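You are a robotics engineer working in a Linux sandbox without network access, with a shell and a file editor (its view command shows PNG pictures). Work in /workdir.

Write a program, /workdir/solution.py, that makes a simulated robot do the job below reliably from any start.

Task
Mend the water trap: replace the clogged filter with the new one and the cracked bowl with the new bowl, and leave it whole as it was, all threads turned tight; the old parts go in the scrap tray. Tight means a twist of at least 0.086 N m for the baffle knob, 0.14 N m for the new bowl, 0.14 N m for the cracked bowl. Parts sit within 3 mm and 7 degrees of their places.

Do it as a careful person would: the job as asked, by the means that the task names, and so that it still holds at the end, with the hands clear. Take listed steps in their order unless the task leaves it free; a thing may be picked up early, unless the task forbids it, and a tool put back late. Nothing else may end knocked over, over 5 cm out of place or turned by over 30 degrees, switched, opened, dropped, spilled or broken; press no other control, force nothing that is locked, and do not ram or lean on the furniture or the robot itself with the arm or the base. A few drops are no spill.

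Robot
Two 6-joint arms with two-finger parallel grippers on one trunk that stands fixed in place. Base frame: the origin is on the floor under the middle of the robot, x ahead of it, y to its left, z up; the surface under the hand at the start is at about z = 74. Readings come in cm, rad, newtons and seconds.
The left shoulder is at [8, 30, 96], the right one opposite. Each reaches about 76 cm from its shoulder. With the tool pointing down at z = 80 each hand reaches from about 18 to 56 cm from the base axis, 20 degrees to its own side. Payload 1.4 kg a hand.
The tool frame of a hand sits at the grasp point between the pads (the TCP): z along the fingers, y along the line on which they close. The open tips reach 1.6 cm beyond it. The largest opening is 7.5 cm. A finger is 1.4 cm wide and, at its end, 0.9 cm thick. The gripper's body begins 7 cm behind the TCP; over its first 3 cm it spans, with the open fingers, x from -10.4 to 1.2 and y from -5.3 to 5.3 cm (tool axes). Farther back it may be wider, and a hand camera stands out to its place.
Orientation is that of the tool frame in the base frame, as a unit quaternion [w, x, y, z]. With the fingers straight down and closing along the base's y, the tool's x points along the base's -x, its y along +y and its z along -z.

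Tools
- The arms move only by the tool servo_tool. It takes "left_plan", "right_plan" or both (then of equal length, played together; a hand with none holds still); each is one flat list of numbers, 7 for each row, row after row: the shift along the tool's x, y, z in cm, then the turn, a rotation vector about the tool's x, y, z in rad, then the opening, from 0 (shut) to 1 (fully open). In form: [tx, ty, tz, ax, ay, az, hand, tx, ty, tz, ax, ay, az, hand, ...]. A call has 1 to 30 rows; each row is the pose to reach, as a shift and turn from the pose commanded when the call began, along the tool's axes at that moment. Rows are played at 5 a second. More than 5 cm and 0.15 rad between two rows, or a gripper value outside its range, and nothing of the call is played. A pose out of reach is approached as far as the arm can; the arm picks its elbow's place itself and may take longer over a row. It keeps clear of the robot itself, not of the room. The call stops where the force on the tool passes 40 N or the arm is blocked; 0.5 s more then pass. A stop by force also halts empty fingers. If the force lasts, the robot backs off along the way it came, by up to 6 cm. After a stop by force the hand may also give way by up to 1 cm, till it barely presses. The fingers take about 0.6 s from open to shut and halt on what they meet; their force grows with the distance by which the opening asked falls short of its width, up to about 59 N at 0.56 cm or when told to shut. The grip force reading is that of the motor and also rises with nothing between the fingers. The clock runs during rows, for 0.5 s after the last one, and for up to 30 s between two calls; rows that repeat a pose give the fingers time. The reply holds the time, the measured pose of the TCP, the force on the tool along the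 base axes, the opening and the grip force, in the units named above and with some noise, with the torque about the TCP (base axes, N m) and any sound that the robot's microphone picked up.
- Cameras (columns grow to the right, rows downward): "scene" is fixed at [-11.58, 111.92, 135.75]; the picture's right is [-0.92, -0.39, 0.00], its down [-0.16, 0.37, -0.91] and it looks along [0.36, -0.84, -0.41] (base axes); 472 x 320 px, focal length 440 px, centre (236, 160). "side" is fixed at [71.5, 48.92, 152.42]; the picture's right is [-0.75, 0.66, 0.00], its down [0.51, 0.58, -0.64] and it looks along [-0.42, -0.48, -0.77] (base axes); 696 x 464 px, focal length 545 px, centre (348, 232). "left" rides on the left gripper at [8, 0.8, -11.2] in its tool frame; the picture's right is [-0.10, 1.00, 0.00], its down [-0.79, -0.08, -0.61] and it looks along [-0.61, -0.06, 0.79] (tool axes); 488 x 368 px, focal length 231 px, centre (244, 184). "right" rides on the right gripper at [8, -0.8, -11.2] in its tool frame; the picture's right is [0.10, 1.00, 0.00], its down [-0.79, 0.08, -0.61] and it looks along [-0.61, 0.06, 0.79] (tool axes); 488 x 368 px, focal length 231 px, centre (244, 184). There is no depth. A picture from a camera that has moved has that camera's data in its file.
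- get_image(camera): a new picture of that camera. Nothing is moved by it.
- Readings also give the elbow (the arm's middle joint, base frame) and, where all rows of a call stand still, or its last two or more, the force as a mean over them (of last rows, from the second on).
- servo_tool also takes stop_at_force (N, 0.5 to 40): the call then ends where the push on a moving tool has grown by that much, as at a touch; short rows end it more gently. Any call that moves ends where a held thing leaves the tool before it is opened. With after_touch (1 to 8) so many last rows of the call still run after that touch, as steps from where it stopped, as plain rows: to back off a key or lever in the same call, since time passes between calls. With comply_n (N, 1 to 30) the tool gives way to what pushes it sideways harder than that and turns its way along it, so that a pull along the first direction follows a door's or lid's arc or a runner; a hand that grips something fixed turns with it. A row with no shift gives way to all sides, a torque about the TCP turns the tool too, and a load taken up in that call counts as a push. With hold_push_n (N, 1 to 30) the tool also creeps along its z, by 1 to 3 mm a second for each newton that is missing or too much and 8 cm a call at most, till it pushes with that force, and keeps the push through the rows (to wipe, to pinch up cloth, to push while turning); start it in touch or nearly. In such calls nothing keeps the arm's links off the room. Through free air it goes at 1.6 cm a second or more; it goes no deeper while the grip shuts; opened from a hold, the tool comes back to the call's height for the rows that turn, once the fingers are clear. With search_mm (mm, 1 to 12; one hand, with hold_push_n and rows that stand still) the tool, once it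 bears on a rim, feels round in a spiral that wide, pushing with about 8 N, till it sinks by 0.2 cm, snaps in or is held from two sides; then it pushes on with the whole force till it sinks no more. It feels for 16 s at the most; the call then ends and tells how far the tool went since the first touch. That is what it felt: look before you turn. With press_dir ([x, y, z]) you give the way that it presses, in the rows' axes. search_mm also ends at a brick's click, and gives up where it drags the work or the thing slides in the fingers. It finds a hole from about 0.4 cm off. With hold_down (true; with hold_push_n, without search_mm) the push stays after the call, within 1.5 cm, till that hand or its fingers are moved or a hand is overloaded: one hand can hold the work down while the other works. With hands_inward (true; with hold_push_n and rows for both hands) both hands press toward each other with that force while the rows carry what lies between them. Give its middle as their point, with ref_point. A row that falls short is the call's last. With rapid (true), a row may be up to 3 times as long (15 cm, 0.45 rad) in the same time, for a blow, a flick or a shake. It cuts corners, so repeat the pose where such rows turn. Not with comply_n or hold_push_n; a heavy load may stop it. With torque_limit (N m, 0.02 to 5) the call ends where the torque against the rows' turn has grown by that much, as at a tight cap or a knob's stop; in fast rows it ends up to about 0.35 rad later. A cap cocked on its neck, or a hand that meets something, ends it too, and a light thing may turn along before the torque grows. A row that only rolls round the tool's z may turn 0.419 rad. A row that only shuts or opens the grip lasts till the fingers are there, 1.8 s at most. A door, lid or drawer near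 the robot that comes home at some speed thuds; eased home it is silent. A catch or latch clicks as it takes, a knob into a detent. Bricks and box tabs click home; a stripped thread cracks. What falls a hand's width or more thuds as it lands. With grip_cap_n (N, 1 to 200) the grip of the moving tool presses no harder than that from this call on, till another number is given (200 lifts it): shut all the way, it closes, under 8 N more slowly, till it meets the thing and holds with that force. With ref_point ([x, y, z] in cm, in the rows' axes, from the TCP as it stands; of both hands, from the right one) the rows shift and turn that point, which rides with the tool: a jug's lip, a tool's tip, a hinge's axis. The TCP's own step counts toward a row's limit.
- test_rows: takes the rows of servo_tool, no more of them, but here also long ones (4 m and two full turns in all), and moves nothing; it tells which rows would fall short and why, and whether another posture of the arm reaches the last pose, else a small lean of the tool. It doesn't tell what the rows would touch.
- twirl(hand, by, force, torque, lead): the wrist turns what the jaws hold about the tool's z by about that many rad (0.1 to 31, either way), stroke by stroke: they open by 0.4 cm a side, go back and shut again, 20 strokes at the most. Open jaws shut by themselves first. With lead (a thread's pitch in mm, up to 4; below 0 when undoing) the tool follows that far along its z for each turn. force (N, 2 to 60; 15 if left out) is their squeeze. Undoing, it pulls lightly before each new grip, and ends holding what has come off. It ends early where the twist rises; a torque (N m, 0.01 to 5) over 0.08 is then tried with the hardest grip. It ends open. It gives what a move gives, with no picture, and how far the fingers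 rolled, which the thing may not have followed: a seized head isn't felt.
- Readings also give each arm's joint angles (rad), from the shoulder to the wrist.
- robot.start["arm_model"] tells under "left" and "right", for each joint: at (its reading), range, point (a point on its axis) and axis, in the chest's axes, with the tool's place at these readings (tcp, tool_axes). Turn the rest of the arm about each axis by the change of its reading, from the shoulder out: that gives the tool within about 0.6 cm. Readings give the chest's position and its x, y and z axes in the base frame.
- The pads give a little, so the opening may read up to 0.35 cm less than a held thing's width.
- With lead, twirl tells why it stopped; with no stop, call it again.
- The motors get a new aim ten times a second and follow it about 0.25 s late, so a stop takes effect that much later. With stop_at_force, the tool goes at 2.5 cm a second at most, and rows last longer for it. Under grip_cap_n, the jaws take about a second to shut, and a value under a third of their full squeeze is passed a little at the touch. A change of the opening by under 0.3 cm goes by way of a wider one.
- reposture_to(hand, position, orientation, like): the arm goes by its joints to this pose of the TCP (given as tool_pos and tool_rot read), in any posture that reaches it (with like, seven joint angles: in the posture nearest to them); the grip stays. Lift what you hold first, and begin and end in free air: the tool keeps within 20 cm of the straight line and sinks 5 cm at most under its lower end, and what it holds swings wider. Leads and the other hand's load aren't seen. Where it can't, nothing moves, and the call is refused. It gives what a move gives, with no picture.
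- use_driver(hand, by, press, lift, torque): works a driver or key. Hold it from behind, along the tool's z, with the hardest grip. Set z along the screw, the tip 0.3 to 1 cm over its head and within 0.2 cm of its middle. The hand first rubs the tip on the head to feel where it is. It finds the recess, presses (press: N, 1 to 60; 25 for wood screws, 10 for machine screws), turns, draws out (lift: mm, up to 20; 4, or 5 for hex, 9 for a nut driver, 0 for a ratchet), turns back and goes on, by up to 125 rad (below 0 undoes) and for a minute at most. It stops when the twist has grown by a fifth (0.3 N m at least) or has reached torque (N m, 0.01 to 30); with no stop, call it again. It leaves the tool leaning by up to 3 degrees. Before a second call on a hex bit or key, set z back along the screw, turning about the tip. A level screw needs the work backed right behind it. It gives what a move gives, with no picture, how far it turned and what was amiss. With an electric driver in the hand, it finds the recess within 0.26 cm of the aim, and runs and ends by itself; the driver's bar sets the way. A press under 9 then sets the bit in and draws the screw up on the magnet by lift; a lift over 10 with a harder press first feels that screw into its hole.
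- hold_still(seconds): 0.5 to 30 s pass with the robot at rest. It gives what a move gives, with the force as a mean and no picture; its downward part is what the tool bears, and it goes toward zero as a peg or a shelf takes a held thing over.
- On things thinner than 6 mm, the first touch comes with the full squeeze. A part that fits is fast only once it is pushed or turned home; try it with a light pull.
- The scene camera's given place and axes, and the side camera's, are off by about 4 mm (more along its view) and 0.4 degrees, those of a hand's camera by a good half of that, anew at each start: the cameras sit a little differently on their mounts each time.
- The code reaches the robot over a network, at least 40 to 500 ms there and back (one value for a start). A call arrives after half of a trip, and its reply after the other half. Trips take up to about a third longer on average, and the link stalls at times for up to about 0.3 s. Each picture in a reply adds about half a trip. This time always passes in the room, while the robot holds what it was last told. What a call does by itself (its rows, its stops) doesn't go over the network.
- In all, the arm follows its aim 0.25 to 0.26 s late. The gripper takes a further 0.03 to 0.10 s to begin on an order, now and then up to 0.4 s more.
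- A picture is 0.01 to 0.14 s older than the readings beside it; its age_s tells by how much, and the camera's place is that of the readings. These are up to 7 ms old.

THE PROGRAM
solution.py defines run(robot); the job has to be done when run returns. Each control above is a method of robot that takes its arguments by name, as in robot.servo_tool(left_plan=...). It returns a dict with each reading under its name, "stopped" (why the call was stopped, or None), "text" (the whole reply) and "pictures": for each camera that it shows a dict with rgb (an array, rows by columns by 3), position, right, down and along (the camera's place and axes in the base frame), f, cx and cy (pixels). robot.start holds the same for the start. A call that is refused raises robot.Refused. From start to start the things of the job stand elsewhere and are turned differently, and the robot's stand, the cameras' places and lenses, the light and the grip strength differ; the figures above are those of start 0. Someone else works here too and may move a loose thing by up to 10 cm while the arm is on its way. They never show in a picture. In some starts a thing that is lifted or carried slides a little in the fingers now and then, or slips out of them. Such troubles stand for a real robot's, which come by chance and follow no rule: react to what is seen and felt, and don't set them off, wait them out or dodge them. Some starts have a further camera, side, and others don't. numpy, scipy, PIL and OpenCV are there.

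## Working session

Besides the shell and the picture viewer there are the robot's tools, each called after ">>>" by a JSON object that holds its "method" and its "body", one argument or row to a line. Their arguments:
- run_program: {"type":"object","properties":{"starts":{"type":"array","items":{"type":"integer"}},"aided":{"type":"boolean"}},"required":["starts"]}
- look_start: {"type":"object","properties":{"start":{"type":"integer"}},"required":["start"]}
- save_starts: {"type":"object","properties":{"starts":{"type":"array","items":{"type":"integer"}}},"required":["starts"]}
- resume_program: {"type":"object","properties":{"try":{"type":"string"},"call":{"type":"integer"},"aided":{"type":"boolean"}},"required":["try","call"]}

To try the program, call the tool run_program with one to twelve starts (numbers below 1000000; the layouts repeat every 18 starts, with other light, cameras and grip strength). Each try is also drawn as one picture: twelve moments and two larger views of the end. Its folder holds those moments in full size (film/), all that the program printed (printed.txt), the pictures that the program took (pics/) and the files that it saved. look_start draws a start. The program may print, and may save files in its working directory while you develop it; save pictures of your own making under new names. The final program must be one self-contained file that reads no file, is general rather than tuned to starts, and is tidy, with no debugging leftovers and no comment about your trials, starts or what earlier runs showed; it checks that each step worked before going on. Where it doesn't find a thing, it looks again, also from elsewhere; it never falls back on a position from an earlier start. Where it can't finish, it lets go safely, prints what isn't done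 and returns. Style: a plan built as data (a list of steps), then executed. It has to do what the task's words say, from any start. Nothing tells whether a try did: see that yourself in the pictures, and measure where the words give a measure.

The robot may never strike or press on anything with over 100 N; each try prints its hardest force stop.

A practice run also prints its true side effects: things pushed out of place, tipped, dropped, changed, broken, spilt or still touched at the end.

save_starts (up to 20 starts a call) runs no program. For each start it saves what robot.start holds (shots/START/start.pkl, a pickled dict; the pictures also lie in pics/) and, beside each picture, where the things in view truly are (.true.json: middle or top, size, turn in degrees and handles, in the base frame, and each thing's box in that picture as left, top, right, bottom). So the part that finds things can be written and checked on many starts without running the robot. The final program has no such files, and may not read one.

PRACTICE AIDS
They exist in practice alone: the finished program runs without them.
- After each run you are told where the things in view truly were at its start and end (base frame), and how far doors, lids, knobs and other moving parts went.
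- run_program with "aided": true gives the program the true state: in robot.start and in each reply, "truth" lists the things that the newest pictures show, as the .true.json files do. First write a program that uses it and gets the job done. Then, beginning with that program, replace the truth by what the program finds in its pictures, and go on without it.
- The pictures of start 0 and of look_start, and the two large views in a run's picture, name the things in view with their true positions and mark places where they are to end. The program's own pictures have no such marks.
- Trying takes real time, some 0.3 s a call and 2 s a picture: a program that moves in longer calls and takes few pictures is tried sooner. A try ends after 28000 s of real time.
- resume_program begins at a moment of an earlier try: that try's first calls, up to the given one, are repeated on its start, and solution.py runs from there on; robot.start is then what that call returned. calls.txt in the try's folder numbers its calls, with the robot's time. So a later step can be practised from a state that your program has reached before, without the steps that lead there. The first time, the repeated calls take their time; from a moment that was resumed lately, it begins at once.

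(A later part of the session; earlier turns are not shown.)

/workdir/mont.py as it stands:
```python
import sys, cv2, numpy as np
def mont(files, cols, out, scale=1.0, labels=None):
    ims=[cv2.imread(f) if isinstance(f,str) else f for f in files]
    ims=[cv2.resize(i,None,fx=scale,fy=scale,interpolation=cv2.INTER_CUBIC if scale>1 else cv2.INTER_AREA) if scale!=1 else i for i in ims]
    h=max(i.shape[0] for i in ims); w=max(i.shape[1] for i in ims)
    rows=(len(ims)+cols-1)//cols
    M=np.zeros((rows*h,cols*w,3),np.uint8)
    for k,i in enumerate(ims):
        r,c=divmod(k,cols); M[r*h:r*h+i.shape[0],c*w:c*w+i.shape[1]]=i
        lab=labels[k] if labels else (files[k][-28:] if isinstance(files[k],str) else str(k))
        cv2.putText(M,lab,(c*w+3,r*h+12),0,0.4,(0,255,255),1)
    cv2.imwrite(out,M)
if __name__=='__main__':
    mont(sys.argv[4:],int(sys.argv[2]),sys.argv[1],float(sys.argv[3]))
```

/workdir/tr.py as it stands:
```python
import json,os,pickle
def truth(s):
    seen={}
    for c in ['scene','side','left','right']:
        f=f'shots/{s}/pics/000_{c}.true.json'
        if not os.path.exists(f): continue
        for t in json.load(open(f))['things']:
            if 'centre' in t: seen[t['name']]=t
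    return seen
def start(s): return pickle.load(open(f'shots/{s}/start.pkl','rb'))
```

```bash
cd /workdir; ls -R runs | head -60; head -c 6000 runs/003_start0/printed.txt; echo; head -20 runs/003_start0/calls.txt | cut -c1-300
```

```text
runs:
003_start0

runs/003_start0:
calls.txt
film
film.png
log.pkl
pics
printed.txt
solution.py

runs/003_start0/film:
00_0s.png
01_6s.png
02_6s.png
03_12s.png
04_18s.png
05_24s.png
06_24s.png
07_30s.png
08_35s.png
09_40s.png
10_40s.png
11_40s.png

runs/003_start0/pics:
000_left.json
000_left.png
000_right.json
000_right.png
000_scene.json
000_scene.png
000_side.json
000_side.png
002_left.json
002_left.png
005_left.json
005_left.png
009_left.json
009_left.png
012_left.json
012_left.png
016_left.json
016_left.png
019_left.json
019_left.png
022_left.json
022_left.png
026_left.json
026_left.png
029_left.json
029_left.png
033_left.json
033_left.png
036_left.json
036_left.png
039_left.json
039_left.png
043_left.json
/workdir/runs/003_start0 ['.link', 'solution.py', 'printed.txt', 'pics']
['Refused', 'start']
[{'name': 'new filter', 'centre': [27.9, 35.4, 75.2], 'size': [1.9, 1.9, 2.4], 'yaw': -115.0, 'tilt': 0, 'foot_top_z': [74.0, 76.4]}, {'name': 'new bowl', 'centre': [24.7, 21.6, 78.6], 'size': [4.4, 4.3, 7.2], 'yaw': 123.0, 'tilt': 0, 'foot_top_z': [75.0, 82.2]}, {'name': 'cracked bowl', 'centre': [30.5, 11.5, 81.6], 'size': [4.4, 4.3, 7.2], 'yaw': -90.0, 'tilt': 0, 'foot_top_z': [78.0, 85.2]}, {'name': 'scrap tray', 'top': [31.0, -3.0, 75.4], 'size': [10.4, 14.4], 'yaw': -90.0}, {'name': 'scrap tray', 'centre': [31.0, -3.0, 76.2], 'size': [11.0, 15.0, 2.5], 'yaw': -90.0, 'tilt': 0, 'foot_top_z': [75.0, 77.5]}, {'name': 'water trap head', 'centre': [30.0, 11.5, 78.7], 'size': [7.6, 5.3, 7.5], 'yaw': -90.0, 'tilt': 0, 'foot_top_z': [75.0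, 82.5]}, {'name': 'repair board', 'centre': [35.5, 10.0, 75.0], 'size': [40.0, 30.0, 2.1], 'yaw': -90.0, 'tilt': 0, 'foot_top_z': [74.0, 76.1]}, {'name': 'trap leaflet', 'centre': [65.9, 9.9, 87.3], 'size': [42.0, 19.3, 26.5], 'yaw': -91.0, 'tilt': 0, 'foot_top_z': [74.0, 100.5]}]
move left [30.5 19.5 97. ] -> [29.73, 19.72, 96.95] ang err [ 0.46 -1.03  0.8 ] None [] 1.1 1.9 [-3.2, 2.1, -1.7]
t: 1.9
left_tool_pos: [29.73, 19.72, 96.95]
left_tool_rot: [-0.009, 0.007, 1.0, -0.004]
left_ft_force: [-3.2, 2.1, -1.7]
left_ft_torque: [0.0, 0.08, 0.0]
left_width: 7.49
left_grasp_force: 0.0
left_joint angles: [0.346, 0.117, 0.0, 1.747, 1.292, 1.557, 0.332]
left_elbow: [10.56, 28.31, 122.06]
right_tool_pos: [27.0, 1.57, 97.71]
right_tool_rot: [0.002, -0.011, 1.0, 0.003]
right_ft_force: [-0.5, -0.1, 0.4]
right_ft_torque: [-0.03, -0.03, 0.02]
right_width: 7.5
right_grasp_force: 0.0
right_joint angles: [0.895, 0.532, 0.0, 1.159, 1.443, 1.569, 0.871]
right_elbow: [15.58, -18.0, 118.58]
left joints allow a turn about the tool's z of: [0.698, -1.745]
chest position: [0.0, -0.0, 96.01]
chest axes: [[1.0, 0.0, 0.0], [0.0, 1.0, 0.0], [0.0, 0.0, 1.0]]
dict_keys(['stopped', 'text', 't', 'left_tool_pos', 'left_tool_rot', 'left_ft_force', 'left_ft_torque', 'left_width', 'left_grasp_force', 'left_joint angles', 'left_elbow', 'right_tool_pos', 'right_tool_rot', 'right_ft_force', 'right_ft_torque', 'right_width', 'right_grasp_force', 'right_joint angles', 'right_elbow', "left joints allow a turn about the tool's z of", 'chest position', 'chest axes', 'truth', 'pictures'])
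snap left 1.31 None
taken
dict_keys(['stopped', 'text', 'taken', 'truth', 'pictures'])
move left [30.5 11.5 95. ] -> [30.01, 16.17, 96.13] ang err [ 0.11 -0.92  0.57] None [] 0.86 3.5 [-3.1, 1.7, -1.5]
move left [30.5 11.5 95. ] -> [30.04, 16.13, 96.14] ang err [ 0.11 -0.8   0.  ] None [] 0.66 4.5 [-4.4, 1.6, -2.2]
snap left 1.09 None
move left [30.5 11.5 90. ] -> [30.06, 16.12, 96.14] ang err [ 0.11 -0.69  0.  ] None [] 0.73 5.9 [-2.8, 2.4, -1.9]
move left [30.5 11.5 90. ] -> [30.08, 16.1, 96.12] ang err [ 0.11 -0.69  0.  ] None [] 0.93 6.9 [-2.7, 1.4, -1.5]
snap left 1.02 None
move left [30.5 11.5 90. ] -> [30.09, 16.09, 96.13] ang err [ -0.1   -0.7  -34.38] None [] 0.73 8.3 [-3.2, 1.8, -0.7]
move left [30.5 11.5 90. ] -> [30.1, 16.09, 96.13] ang err [ -0.1   -0.7  -34.38] None [] 0.66 9.3 [-3.1, 1.5, -2.4]
snap left 1.05 None
move left [30.5 11.5 90. ] -> [30.12, 16.08, 96.14] ang err [ -0.24  -0.57 -68.75] None [] 0.79 10.7 [-2.8, 1.8, -1.3]
move left [30.5 11.5 90. ] -> [30.13, 16.07, 96.15] ang err [ -0.24  -0.57 -68.75] None [] 0.73 11.7 [-3.2, 2.4, -1.1]
snap left 1.17 None
move left [30.5 11.5 90. ] -> [30.12, 16.07, 96.16] ang err [  -0.43   -0.51 -103.13] None [] 0.96 13.1 [-2.5, 2.0, -0.7]
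move left [30.5 11.5 90. ] -> [30.13, 16.07, 96.17] ang err [  -0.43   -0.51 -103.13] None [] 0.88 14.1 [-3.6, 1.4, -1.4]
snap left 1.09 None
move left [30.5 11.5 90. ] -> [30.14, 16.06, 96.18] ang err [  -0.5    -0.35 -137.51] None [] 1.19 15.5 [-3.4, 1.6, -0.9]
move left [30.5 11.5 90. ] -> [30.15, 16.06, 96.18] ang err [  -0.5    -0.35 -137.51] None [] 0.99 16.5 [-2.2, 2.3, -1.3]
snap left 1.05 None
move left [30.5 11.5 90. ] -> [30.17, 16.05, 96.19] ang err [ -0.17  -0.47 -68.75] None [] 0.73 17.8 [-3.2, 1.5, -1.2]
move left [30.5 11.5 90. ] -> [30.17, 16.04, 96.19] ang err [ -0.17  -0.47 -68.75] None [] 0.9 18.8 [-2.8, 1.5, -0.6]
snap left 0.97 None
move left [30.5 11.5 90. ] -> [30.2, 16.04, 96.19] ang err [ 0.23 -0.46  0.  ] None [] 0.65 20.2 [-2.9, 1.8, -1.8]
move left [30.5 11.5 90. ] -> [30.2, 16.03, 96.19] ang err [ 0.23 -0.46  0.  ] None [] 0.62 21.2 [-2.4, 1.2, -0.7]
snap left 1.01 None
move left [30.5 11.5 90. ] -> [30.22, 16.03, 96.19] ang err [ 0.33 -0.26 34.38] None [] 0.68 22.6 [-2.3, 1.1, -0.5]
move left [30.5 11.5 90. ] -> [30.22, 16.02, 96.2] ang err [ 0.33 -0.26 34.38] None [] 0.63 23.6 [-2.9, 1.8, -1.0]
snap left 1.14 None
move left [30.5 11.5 90. ] -> [30.34, 15.81, 96.2] ang err [ 3.400e-01 -6.000e-02  6.658e+01] None [] 0.8 24.9 [-2.1, 1.0, -0.3]
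move left [30.5 11.5 90. ] -> [30.36, 15.78, 96.2] ang err [ 3.400e-01 -6.000e-02  6.623e+01] None [] 0.6 25.9 [-2.6, 1.0, -1.0]
snap left 1.02 None
move left [40.5 11.5 90. ] -> [30.37, 15.78, 96.2] ang err [ 0.23 -0.11 -2.52] None [] 0.74 27.3 [-1.7, 1.1, 0.5]
move left [40.5 11.5 90. ] -> [30.37, 15.77, 96.2] ang err [ 0.23 -0.11 -2.52] None [] 0.62 28.3 [-2.3, 1.5, -1.5]
snap left 1.02 None
move left [40.5 16.5 82. ] -> [30.41, 15.75, 96.17] ang err [ 0.34 -0.11 -2.52] None [] 0.7 29.6 [-1.3, 0.6, 0.3]
move left [40.5 16.5 82. ] -> [30.41, 15.75, 96.17] ang err [ 0.23 -0.11 -2.52] None [] 0.82 30.6 [-1.7, 0.7, -0.3]
snap left 0.91 None
move left [40.5 16.5 88. ] -> [30.42, 15.74, 96.17] ang err [ 0.23 -0.11 -2.52] None [] 0.71 32.0 [-1.5, 0.2, -0.2]
move left [40.5 16.5 88. ] -> [30.42, 15.74, 96.17] ang err [ 0.23 -0.11 -2.52] None [] 0.64 33.0 [-2.2, 0.6, -0.1]
snap left 1.07 None
move left [30.5 21.5 92. ] -> [30.61, 21.16, 91.54] ang err [-0.34 -0.8  -1.26] None [] 0.94 35.0 [3.8, -3.0, 0.0]
move left [30.5 21.5 92. ] -> [30.7, 21.37, 91.99] ang er
1 1.9 s servo_tool
2 2.2 s get_image
3 3.5 s servo_tool
4 4.5 s servo_tool
5 4.8 s get_image
6 5.9 s servo_tool
7 6.9 s servo_tool
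8 7.2 s get_image
9 8.3 s servo_tool
10 9.3 s servo_tool
11 9.6 s get_image
12 10.7 s servo_tool
13 11.7 s servo_tool
14 12.0 s get_image
15 13.1 s servo_tool
16 14.1 s servo_tool
17 14.3 s get_image
18 15.5 s servo_tool
19 16.5 s servo_tool
20 16.7 s get_image
```

View /workdir/runs/003_start0/film.png

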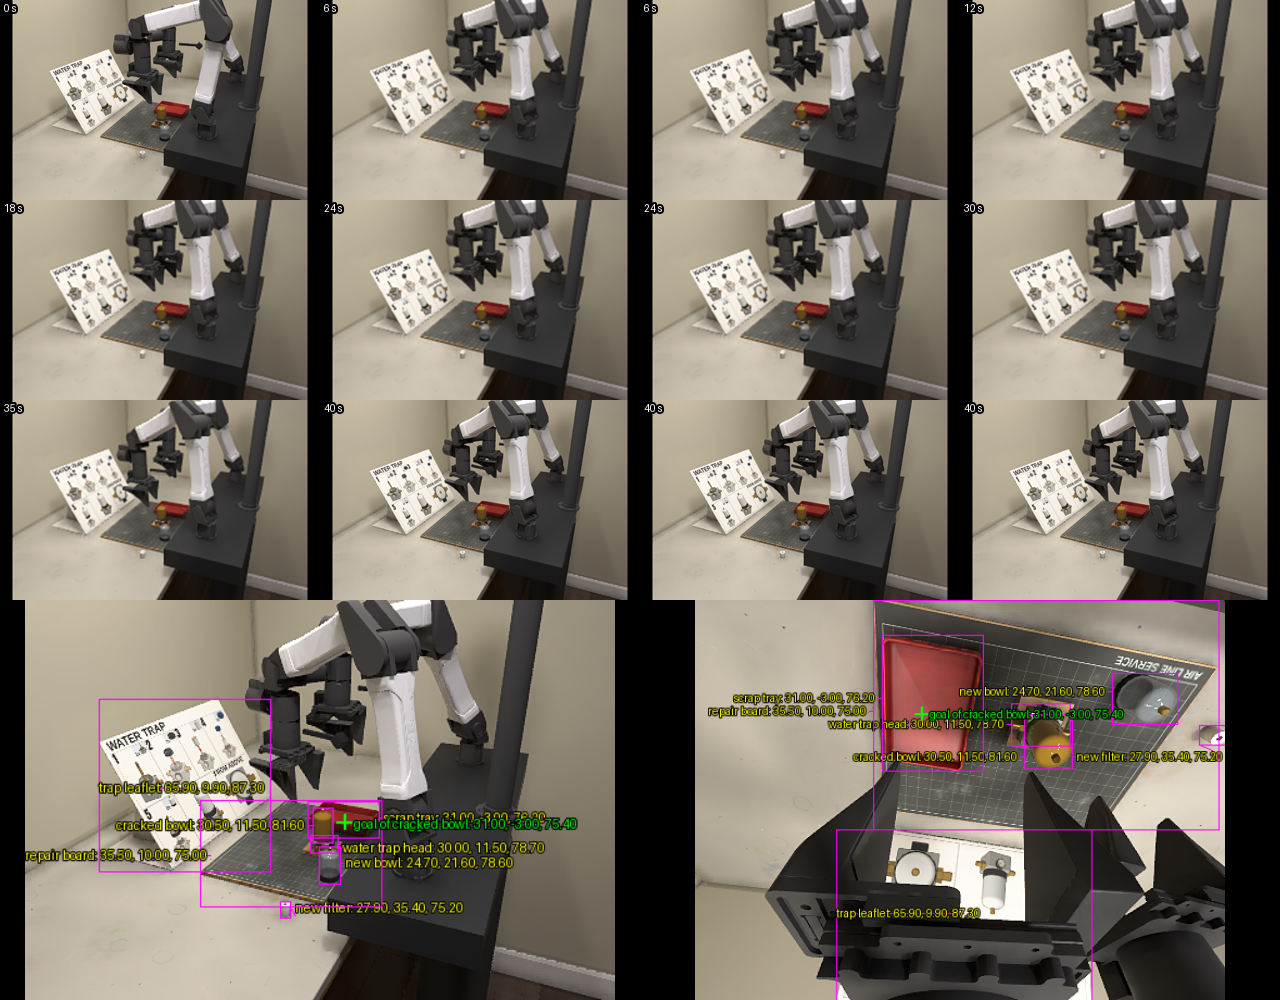

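```bash
cd /workdir; cat > solution.py <<'E'
import numpy as np, pickle, time, os
from scipy.spatial.transform import Rotation as Rot

def quat(q): return Rot.from_quat([q[1],q[2],q[3],q[0]]).as_matrix()
DOWN=np.diag([-1.,1,-1])
def Rz(a): return Rot.from_rotvec([0,0,a]).as_matrix()
def Ry(a): return Rot.from_rotvec([0,a,0]).as_matrix()
def Rx(a): return Rot.from_rotvec([a,0,0]).as_matrix()

def run(robot):
    st=[robot.start]
    log=[]
    def move(hand,p,R,g=1.0,**kw):
        r=st[0]
        p0=np.array(r[hand+'_tool_pos']); R0=quat(r[hand+'_tool_rot'])
        d=R0.T@(np.array(p)-p0); w=Rot.from_matrix(R0.T@R).as_rotvec()
        n=int(max(1,np.ceil(np.linalg.norm(d)/2.5),np.ceil(np.linalg.norm(w)/0.13)))
        rows=[]
        for i in range(1,n+1): rows+=list(d*i/n)+list(w*i/n)+[g]
        rows+=rows[-7:]
        r=robot.servo_tool(**{hand+'_plan':[float(x) for x in rows]},**kw)
        st[0]=r
        print('move',hand,np.round(p,2),'->',r[hand+'_tool_pos'],'ang err',np.degrees(Rot.from_matrix(R@quat(r[hand+'_tool_rot']).T).as_rotvec()).round(2),r['stopped'],r['t'],r[hand+'_ft_force'],r[hand+'_joint angles'],[l for l in r['text'].split('\n') if not l.startswith(('left_','right_','chest','t:'))])
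        return r
    def snap(c):
        r=robot.get_image(camera=c); log.append((c,r,st[0]))
        return r
    T={t['name']:t for t in robot.start['truth'] if 'centre' in t}
    c=np.array(T['cracked bowl']['centre'])
    park={'left':[22,42,100],'right':[22,-42,100]}
    for h,o,s in (('left','right',1),('right','left',-1)):
        move(o,park[o],DOWN)
        for (dx,dy,z,yaw,tl) in [(0,0,98,0,0),(0,0,92,0,0),(0,0,89,0,0),(0,0,89,-0.6,0),(0,0,89,-1.2,0),(0,0,89,-1.8,0),(0,0,89,-2.4,0),(0,0,89,-1.2,0),(0,0,89,0,0),(0,0,89,0.6,0),(0,0,89,1.2,0),(10,0,90,0,0),(10,5*s,82,0,0),(10,5*s,88,0,0),(0,10*s,92,0,0),(5,-5*s,92,-0.6,0),(5,5*s,92,-0.6,0.4),(5,5*s,92,-0.6,-0.4),(5,5*s,98,0,0.2)]:
            move(h,[c[0]+dx,c[1]+dy,z],Rz(yaw*s)@Ry(tl)@DOWN)
            snap(h)
    pickle.dump((robot.start,log),open('log.pkl','wb'))
E
```

```text
(no output)
```

>>> {"method": "run_program", "body": {
  "starts": [14,9],
  "aided": true
}}

```text
start 14: the program ran to its end; ended at 91 s after 78 calls; force stops 0; side effects: none; picture: runs/004_start14/film.png
truly, at the start (base frame, cm): new filter middle [21.6, 27.6, 75.2], turned -87.0 degrees; new bowl middle [28.7, 23.0, 78.6], turned 38.0 degrees; cracked bowl middle [30.5, 6.5, 81.6], turned -90.0 degrees; scrap tray top [31.0, -8.0, 75.4], turned -90.0 degrees; water trap head middle [30.0, 6.5, 78.7], turned -90.0 degrees; scrap tray middle [31.0, -8.0, 76.2], turned -90.0 degrees; repair board middle [35.5, 5.0, 75.0], turned -90.0 degrees; trap leaflet middle [66.8, 4.8, 87.3], turned -86.0 degrees
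truly, at the end (base frame, cm): new filter middle [21.6, 27.6, 75.2], turned -87.0 degrees; new bowl middle [28.7, 23.0, 78.6], turned 38.0 degrees; cracked bowl middle [30.5, 6.5, 81.6], turned -90.0 degrees; scrap tray top [31.0, -8.0, 75.4], turned -90.0 degrees; water trap head middle [30.0, 6.5, 78.7], turned -90.0 degrees; repair board middle [35.5, 5.0, 75.0], turned -90.0 degrees; scrap tray middle [31.0, -8.0, 76.2], turned -90.0 degrees; trap leaflet middle [66.8, 4.8, 87.3], turned -86.0 degrees
shoulder); short by 0.1 cm and 0.052 rad)', "right joints allow a turn about the tool's z of: [0.0, -4.189]"]
move right [40.5  6.5 90. ] -> [38.34, 6.38, 90.55] ang err [-1.84  1.38 18.64] None 78.4 [-0.8, 0.1, -1.0] [0.764, 1.065, 0.0, 0.513, 1.525, 1.571, 1.087] ['right hand out of reach, approached as far as the arm can: row 8 (row 8: joint 4 at its end (1 is at the shoulder); short by 1.3 cm and 0.122 rad)', "right joints allow a turn about the tool's z of: [0.873, 0.0]"]
move right [40.5  1.5 82. ] -> [40.53, 1.38, 83.21] ang err [-0.11  0.23  0.  ] None 80.5 [-1.0, -1.3, 0.5] [0.679, 1.04, 0.0, 0.853, 1.244, 1.573, 0.679] ["right joints allow a turn about the tool's z of: [1.396, -2.793]"]
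move right [40.5  1.5 88. ] -> [41.27, 1.92, 86.82] ang err [-0.69  1.03 -0.46] None 82.0 [3.4, 2.6, 0.4] [0.679, 1.082, 0.0, 0.628, 1.41, 1.573, 0.672] ["right joints allow a turn about the tool's z of: [1.396, -2.793]"]
move right [30.5 -3.5 92. ] -> [29.84, -4.67, 91.43] ang err [ 2.52 -2.87 -1.26] None 84.2 [1.7, 1.4, -0.4] [0.733, 0.501, 0.0, 1.468, 1.239, 1.573, 0.712] ["right joints allow a turn about the tool's z of: [1.222, -2.967]"]
move right [35.5 11.5 92. ] -> [33.83, 5.3, 93.92] ang err [-2.44  1.65 16.3 ] None 86.2 [-2.6, -3.9, -1.7] [0.853, 0.916, 0.0, 0.654, 1.52, 1.571, 0.538] ['right hand out of reach, approached as far as the arm can: row 5 (row 5: joint 4 at its end (1 is at the shoulder); short by 2.6 cm and 0.087 rad)', "right joints allow a turn about the tool's z of: [1.571, -0.175]"]
move right [35.5  1.5 92. ] -> [33.93, 5.35, 94.19] ang err [-13.13  22.58  15.9 ] None 87.3 [0.5, 0.9, 1.5] [0.853, 0.916, 0.0, 0.642, 1.524, 1.571, 0.529] ['right hand out of reach, approached as far as the arm can: row 1 (row 1: joint 4 at its end (1 is at the shoulder); short by 0.7 cm and 0.105 rad)', "right joints allow a turn about the tool's z of: [1.571, -0.175]"]
move right [35.5  1.5 92. ] -> [33.71, 0.56, 89.43] ang err [ 3.73 -5.12 -0.52] None 89.1 [2.0, 1.8, -0.8] [0.84, 0.476, 0.0, 1.562, 0.82, 1.639, 0.218] ["right joints allow a turn about the tool's z of: [1.92, -2.269]"]
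move right [35.5  1.5 98. ] -> [36.16, 1.63, 97.27] ang err [ -5.33  15.76 -13.83] None 91.0 [-2.4, -1.7, 0.2] [0.756, 0.792, 0.0, 0.737, 1.51, 1.562, 0.508] ['right hand out of reach, approached as far as the arm can: row 5 (row 5: joint 4 at its end (1 is at the shoulder); short by 1.7 cm and 0.14 rad)', "right joints allow a turn about the tool's z of: [1.571, -0.175]"]

start 9: the program ran to its end; ended at 122 s after 78 calls; force stops 0; side effects: none; picture: runs/004_start9/film.png
truly, at the start (base frame, cm): new filter middle [40.9, 6.5, 76.2], turned 25.0 degrees; new bowl middle [38.8, -4.4, 78.6], turned 83.0 degrees; cracked bowl middle [30.5, -3.5, 81.6], turned -90.0 degrees; scrap tray top [31.0, -18.0, 75.4], turned -90.0 degrees; scrap tray middle [31.0, -18.0, 76.2], turned -90.0 degrees; water trap head middle [30.1, -3.5, 78.7], turned -90.0 degrees; repair board middle [35.5, -5.0, 75.0], turned -90.0 degrees; trap leaflet middle [65.5, -5.1, 87.3], turned -90.0 degrees
truly, at the end (base frame, cm): new filter middle [40.9, 6.5, 76.2], turned 25.0 degrees; new bowl middle [38.8, -4.4, 78.6], turned 83.0 degrees; cracked bowl middle [30.5, -3.5, 81.6], turned -90.0 degrees; scrap tray top [31.0, -18.0, 75.4], turned -90.0 degrees; water trap head middle [30.1, -3.5, 78.7], turned -90.0 degrees; repair board middle [35.5, -5.0, 75.0], turned -90.0 degrees; scrap tray middle [31.0, -18.0, 76.2], turned -90.0 degrees; trap leaflet middle [65.5, -5.1, 87.3], turned -90.0 degrees
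r [ 1.15 -1.32 -0.19] None 94.6 [2.0, 1.7, -0.9] [0.703, 0.438, 0.0, 1.681, 1.054, 1.571, 1.3] ["right joints allow a turn about the tool's z of: [0.698, -3.491]"]
move right [30.5 -3.5 89. ] -> [30.73, -3.54, 89.05] ang err [-0.09  0.06  0.63] None 97.5 [3.7, 3.7, 0.6] [0.705, 0.328, 0.0, 1.801, 1.011, 1.573, 1.918] ["right joints allow a turn about the tool's z of: [0.0, -4.189]"]
move right [40.5 -3.5 90. ] -> [40.36, -3.26, 91.33] ang err [-1.49  2.18  1.72] None 101.3 [-6.1, -4.2, -2.4] [0.602, 0.785, 0.0, 0.993, 1.316, 1.573, 0.632] ["right joints allow a turn about the tool's z of: [1.396, -2.793]"]
move right [40.5 -8.5 82. ] -> [40.92, -8.51, 82.78] ang err [ 0.34  0.11 -0.23] None 104.2 [-0.6, 0.3, 2.0] [0.503, 0.794, 0.0, 1.326, 1.023, 1.576, 0.497] ["right joints allow a turn about the tool's z of: [1.571, -2.618]"]
move right [40.5 -8.5 88. ] -> [39.95, -9.14, 85.29] ang err [ 1.6  -2.52 -0.34] None 106.7 [0.3, -0.1, -1.8] [0.501, 0.768, 0.0, 1.278, 1.147, 1.574, 0.494] ["right joints allow a turn about the tool's z of: [1.571, -2.618]"]
move right [ 30.5 -13.5  92. ] -> [31.31, -13.73, 92.87] ang err [-0.8   1.83 -0.23] None 109.5 [3.1, 0.7, 1.3] [0.503, 0.237, 0.0, 1.758, 1.112, 1.574, 0.499] ["right joints allow a turn about the tool's z of: [1.571, -2.618]"]
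move right [35.5  1.5 92. ] -> [35.15, 1.55, 92.72] ang err [-0.64  0.52  1.02] None 113.1 [-5.0, -5.8, -1.0] [0.801, 0.852, 0.0, 0.822, 1.452, 1.569, 0.222] ["right joints allow a turn about the tool's z of: [1.92, -2.269]"]
move right [35.5 -8.5 92. ] -> [35.15, -0.2, 92.74] ang err [-11.25  16.82   0.38] None 115.2 [-3.3, -2.6, -0.6] [0.775, 0.867, 0.0, 0.805, 1.515, 1.566, 0.182] ['right hand out of reach, approached as far as the arm can: row 2 (row 2: joint 4 at its end (1 is at the shoulder); short by 1.8 cm and 0.087 rad)', "right joints allow a turn about the tool's z of: [1.92, -2.269]"]
move right [35.5 -8.5 92. ] -> [35.18, -8.67, 91.01] ang err [ 1.21 -3.62 -0.06] None 117.9 [2.7, 3.0, 0.4] [0.625, 0.23, 0.0, 1.843, 0.731, 1.562, 0.03] ["right joints allow a turn about the tool's z of: [2.094, -2.094]"]
move right [35.5 -8.5 98. ] -> [35.45, -8.99, 97.64] ang err [-1.73  7.21 -5.71] None 120.9 [-5.3, -4.6, -2.1] [0.545, 0.574, 0.0, 1.112, 1.51, 1.518, 0.44] ['right hand out of reach, approached as far as the arm can: row 7 (row 7: joint 4 at its end (1 is at the shoulder); short by 1.0 cm and 0.105 rad)', "right joints allow a turn about the tool's z of: [1.571, -0.349]"]
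```

```bash
cd /workdir; cut -c1-200 runs/004_start14/printed.txt | head -22; python3 mont.py view/a.png 4 1 $(ls runs/004_start14/pics/*_left.png | sed -n 2,17p)
```

```text
move right [ 22 -42 100] -> [21.71, -41.71, 99.71] ang err [-0.23 -0.34  1.15] None 4.2 [-2.2, 2.1, -2.0] [-0.531, -0.141, 0.0, 1.89, 1.4, 1.571, -0.511] ["right joints allow a turn about the tool's z
move left [30.5  6.5 98. ] -> [30.53, 6.81, 98.16] ang err [0.46 0.69 0.69] None 6.7 [-4.6, 3.6, -2.4] [0.677, 0.374, 0.0, 1.372, 1.384, 1.573, 0.665] ["left joints allow a turn about the tool's z of:
move left [30.5  6.5 92. ] -> [30.66, 6.47, 92.51] ang err [-0.23 -0.23 -0.34] None 8.3 [1.4, 0.0, 2.1] [0.681, 0.41, 0.0, 1.546, 1.19, 1.573, 0.686] ["left joints allow a turn about the tool's z of: 
move left [30.5  6.5 89. ] -> [30.42, 6.44, 89.07] ang err [ 0.    0.11 -0.23] None 9.9 [1.2, 0.0, 2.3] [0.686, 0.428, 0.0, 1.663, 1.051, 1.573, 0.689] ["left joints allow a turn about the tool's z of
move left [30.5  6.5 89. ] -> [30.12, 6.71, 88.44] ang err [-0.32 -0.26 -1.86] None 11.9 [-3.1, 3.1, 0.1] [0.745, 0.466, 0.0, 1.634, 1.051, 1.573, 0.178] ["left joints allow a turn about the tool's z 
move left [30.5  6.5 89. ] -> [30.8, 6.27, 88.75] ang err [ 0.19  0.28 -0.1 ] None 14.0 [-1.6, 2.8, -0.6] [0.812, 0.468, 0.0, 1.614, 1.052, 1.571, -0.387] ["left joints allow a turn about the tool's z
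move left [30.5  6.5 89. ] -> [30.74, 6.43, 88.55] ang err [-0.99 -0.78  0.1 ] None 16.1 [2.5, -3.0, 0.0] [0.866, 0.431, 0.0, 1.681, 1.052, 1.571, -0.937] ["left joints allow a turn about the tool's z
move left [30.5  6.5 89. ] -> [30.3, 6.73, 89.06] ang err [-0.6  -0.36 -0.07] None 18.1 [3.5, -3.3, 1.1] [0.895, 0.311, 0.0, 1.826, 1.019, 1.571, -1.503] ["left joints allow a turn about the tool's z 
move left [30.5  6.5 89. ] -> [30.16, 6.32, 89.59] ang err [1.61 1.54 3.33] None 21.2 [-3.2, 3.6, -0.8] [0.829, 0.408, 0.0, 1.662, 1.033, 1.571, -0.429] ["left joints allow a turn about the tool's z o
move left [30.5  6.5 89. ] -> [31.0, 6.02, 89.15] ang err [0.23 0.34 0.23] None 24.2 [1.0, -1.9, 1.0] [0.684, 0.449, 0.0, 1.628, 1.059, 1.571, 0.682] ["left joints allow a turn about the tool's z of: 
move left [30.5  6.5 89. ] -> [29.88, 6.91, 88.21] ang err [-1.79 -2.35 -0.06] None 26.3 [4.1, -2.6, 0.2] [0.642, 0.382, 0.0, 1.768, 1.044, 1.571, 1.244] ["left joints allow a turn about the tool's z 
move left [30.5  6.5 89. ] -> [30.62, 6.62, 89.1] ang err [ 0.12  0.22 -0.21] None 28.4 [4.2, -2.5, 1.0] [0.634, 0.255, 0.0, 1.897, 0.986, 1.571, 1.838] ["left joints allow a turn about the tool's z o
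move left [40.5  6.5 90. ] -> [40.54, 6.46, 90.87] ang err [ 1.26  1.95 -2.52] None 31.5 [-6.0, 3.4, -1.9] [0.541, 0.712, 0.0, 1.138, 1.253, 1.571, 0.583] ["left joints allow a turn about the tool's z
move left [40.5 11.5 82. ] -> [40.59, 11.38, 82.75] ang err [-0.11 -0.23  0.46] None 33.5 [-0.6, -1.2, 1.5] [0.447, 0.735, 0.0, 1.433, 0.977, 1.571, 0.436] ["left joints allow a turn about the tool's 
move left [40.5 11.5 88. ] -> [40.08, 11.79, 85.36] ang err [-1.03 -2.18  0.57] None 35.2 [-0.6, -0.5, -2.8] [0.443, 0.716, 0.0, 1.365, 1.103, 1.571, 0.435] ["left joints allow a turn about the tool's
move left [30.5 16.5 92. ] -> [31.29, 16.35, 93.09] ang err [ 0.8   1.72 -0.11] None 37.5 [3.2, -1.9, 1.0] [0.431, 0.194, 0.0, 1.803, 1.112, 1.571, 0.433] ["left joints allow a turn about the tool's z
move left [35.5  1.5 92. ] -> [35.35, 1.95, 92.62] ang err [ 0.89  0.56 -1.13] None 40.0 [-5.2, 5.7, -1.4] [0.744, 0.716, 0.0, 1.065, 1.346, 1.566, 0.162] ["left joints allow a turn about the tool's z
move left [35.5 11.5 92. ] -> [35.39, 5.46, 92.25] ang err [ 8.24 12.47 -0.3 ] None 41.3 [-4.2, 3.6, -1.4] [0.682, 0.789, 0.0, 0.99, 1.501, 1.562, 0.087] ['left hand out of reach, approached as far as
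move left [35.5 11.5 92. ] -> [34.98, 11.9, 91.43] ang err [-1.88 -3.06 -0.01] None 43.4 [3.6, -2.5, 1.0] [0.555, 0.152, 0.0, 1.922, 0.731, 1.553, -0.04] ["left joints allow a turn about the tool's z 
move left [35.5 11.5 98. ] -> [35.5, 11.6, 97.72] ang err [2.31 6.06 5.77] None 45.9 [-5.2, 1.7, -2.2] [0.48, 0.532, 0.0, 1.178, 1.504, 1.504, 0.372] ['left hand out of reach, approached as far as the
move left [ 22  42 100] -> [21.77, 41.48, 100.25] ang err [ 0.69 -1.72 -2.29] None 49.8 [2.9, -0.4, 1.1] [-0.52, -0.117, 0.0, 1.854, 1.438, 1.576, -0.48] ["left joints allow a turn about the tool's z 
move right [30.5  6.5 98. ] -> [29.34, 2.69, 98.15] ang err [-1.37  0.23 -1.49] None 54.2 [-4.0, -4.7, -3.1] [0.864, 0.639, 0.0, 0.972, 1.51, 1.557, 0.838] ['right hand out of reach, approached as far
```

View /workdir/view/a.png

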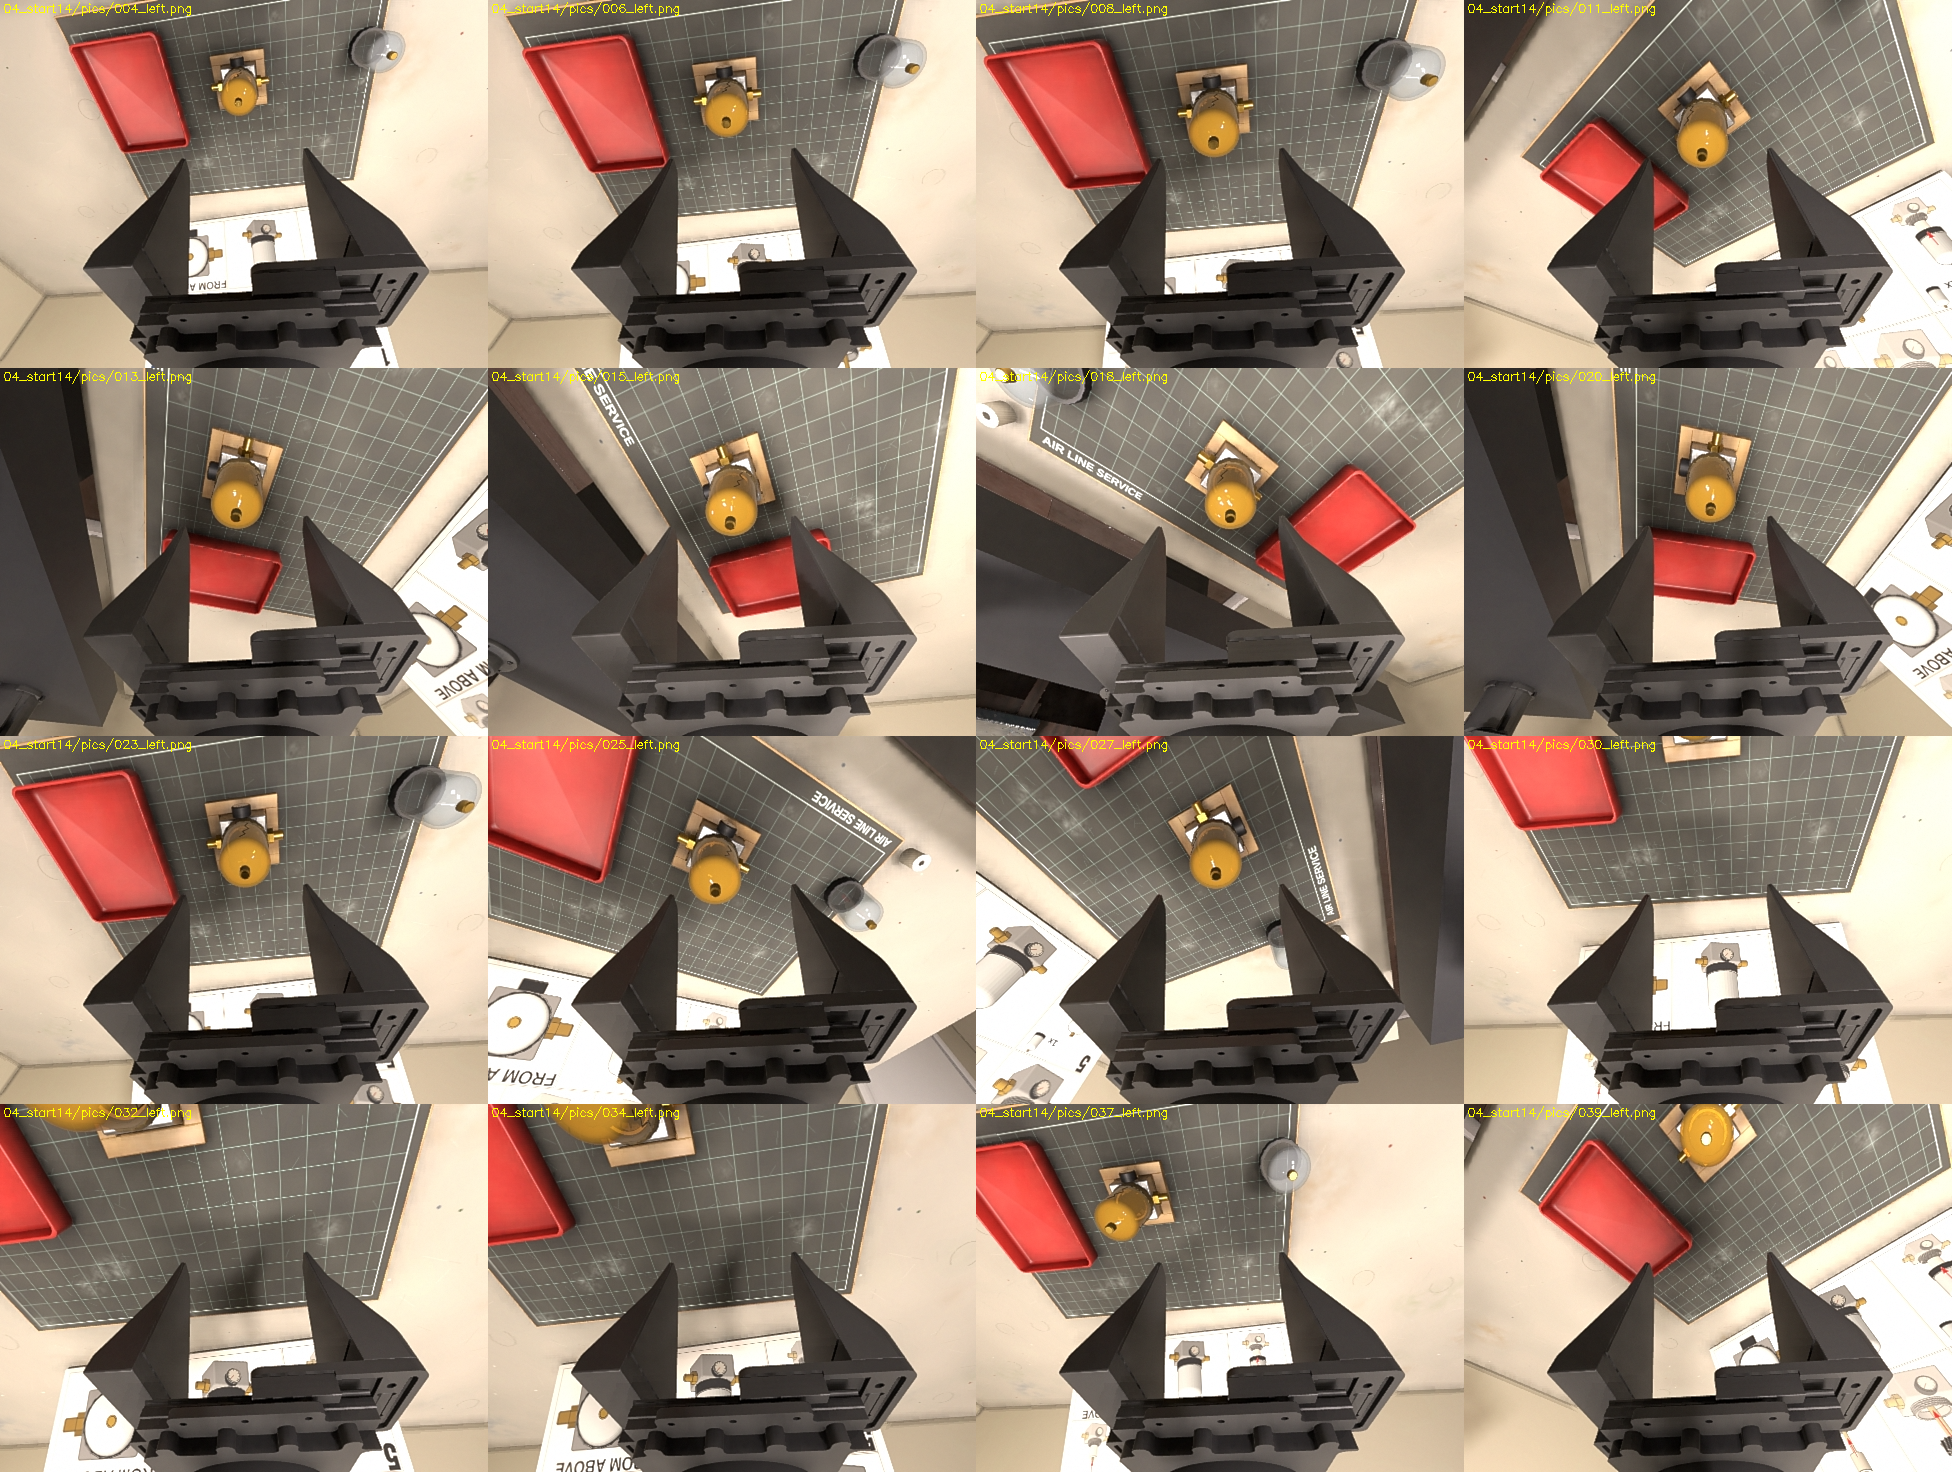

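```bash
cd /workdir; cat > dev.py <<'E'
import numpy as np, cv2, pickle, json, os
from scipy.spatial.transform import Rotation as Rot
from scipy import ndimage as ndi, optimize as opt
from mont import mont
np.set_printoptions(precision=3,suppress=True,linewidth=170)
def quat(q): return Rot.from_quat([q[1],q[2],q[3],q[0]]).as_matrix()
def rv(w): return Rot.from_rotvec(w).as_matrix()
def vr(R): return Rot.from_matrix(R).as_rotvec()
def campose(p):
    R=np.array([p['right'],p['down'],p['along']],float).T
    u,_,vt=np.linalg.svd(R); return u@vt,np.array(p['position'],float)
def proj(R,c,p,X):
    Y=(np.asarray(X,float)-c)@R
    return np.stack([p['cx']+p['f']*Y[...,0]/Y[...,2],p['cy']+p['f']*Y[...,1]/Y[...,2]],-1)
def rect(p,R,c,x0,x1,y0,y1,z,res=20):
    xs=np.arange(x0,x1,1/res); ys=np.arange(y0,y1,1/res)
    X,Y=np.meshgrid(xs,ys,indexing='ij')
    uv=proj(R,c,p,np.stack([X,Y,np.full_like(X,z)],-1)).astype(np.float32)
    return cv2.remap(p['rgb'],uv[...,0]-0.5,uv[...,1]-0.5,cv2.INTER_CUBIC)
E
python3 -c "
from dev import *
from tr import *
ims=[]
for s in (3,6,8,2):
    d=start(s); t=truth(s); b=t['repair board']['centre']
    p=d['pictures']['side']; R,c=campose(p)
    im=rect(p,R,c,b[0]-17,b[0]+17,b[1]-22,b[1]+22,75)[...,::-1].copy()
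    for k in range(-16,17,2): cv2.line(im,(0,(k+17)*20),(15,(k+17)*20),(0,0,255))
    for k in range(-20,21,2): cv2.line(im,((k+22)*20,0),((k+22)*20,15),(0,0,255))
    ims.append(im)
mont(ims,2,'view/a.png')
"
```

```text
(no output)
```

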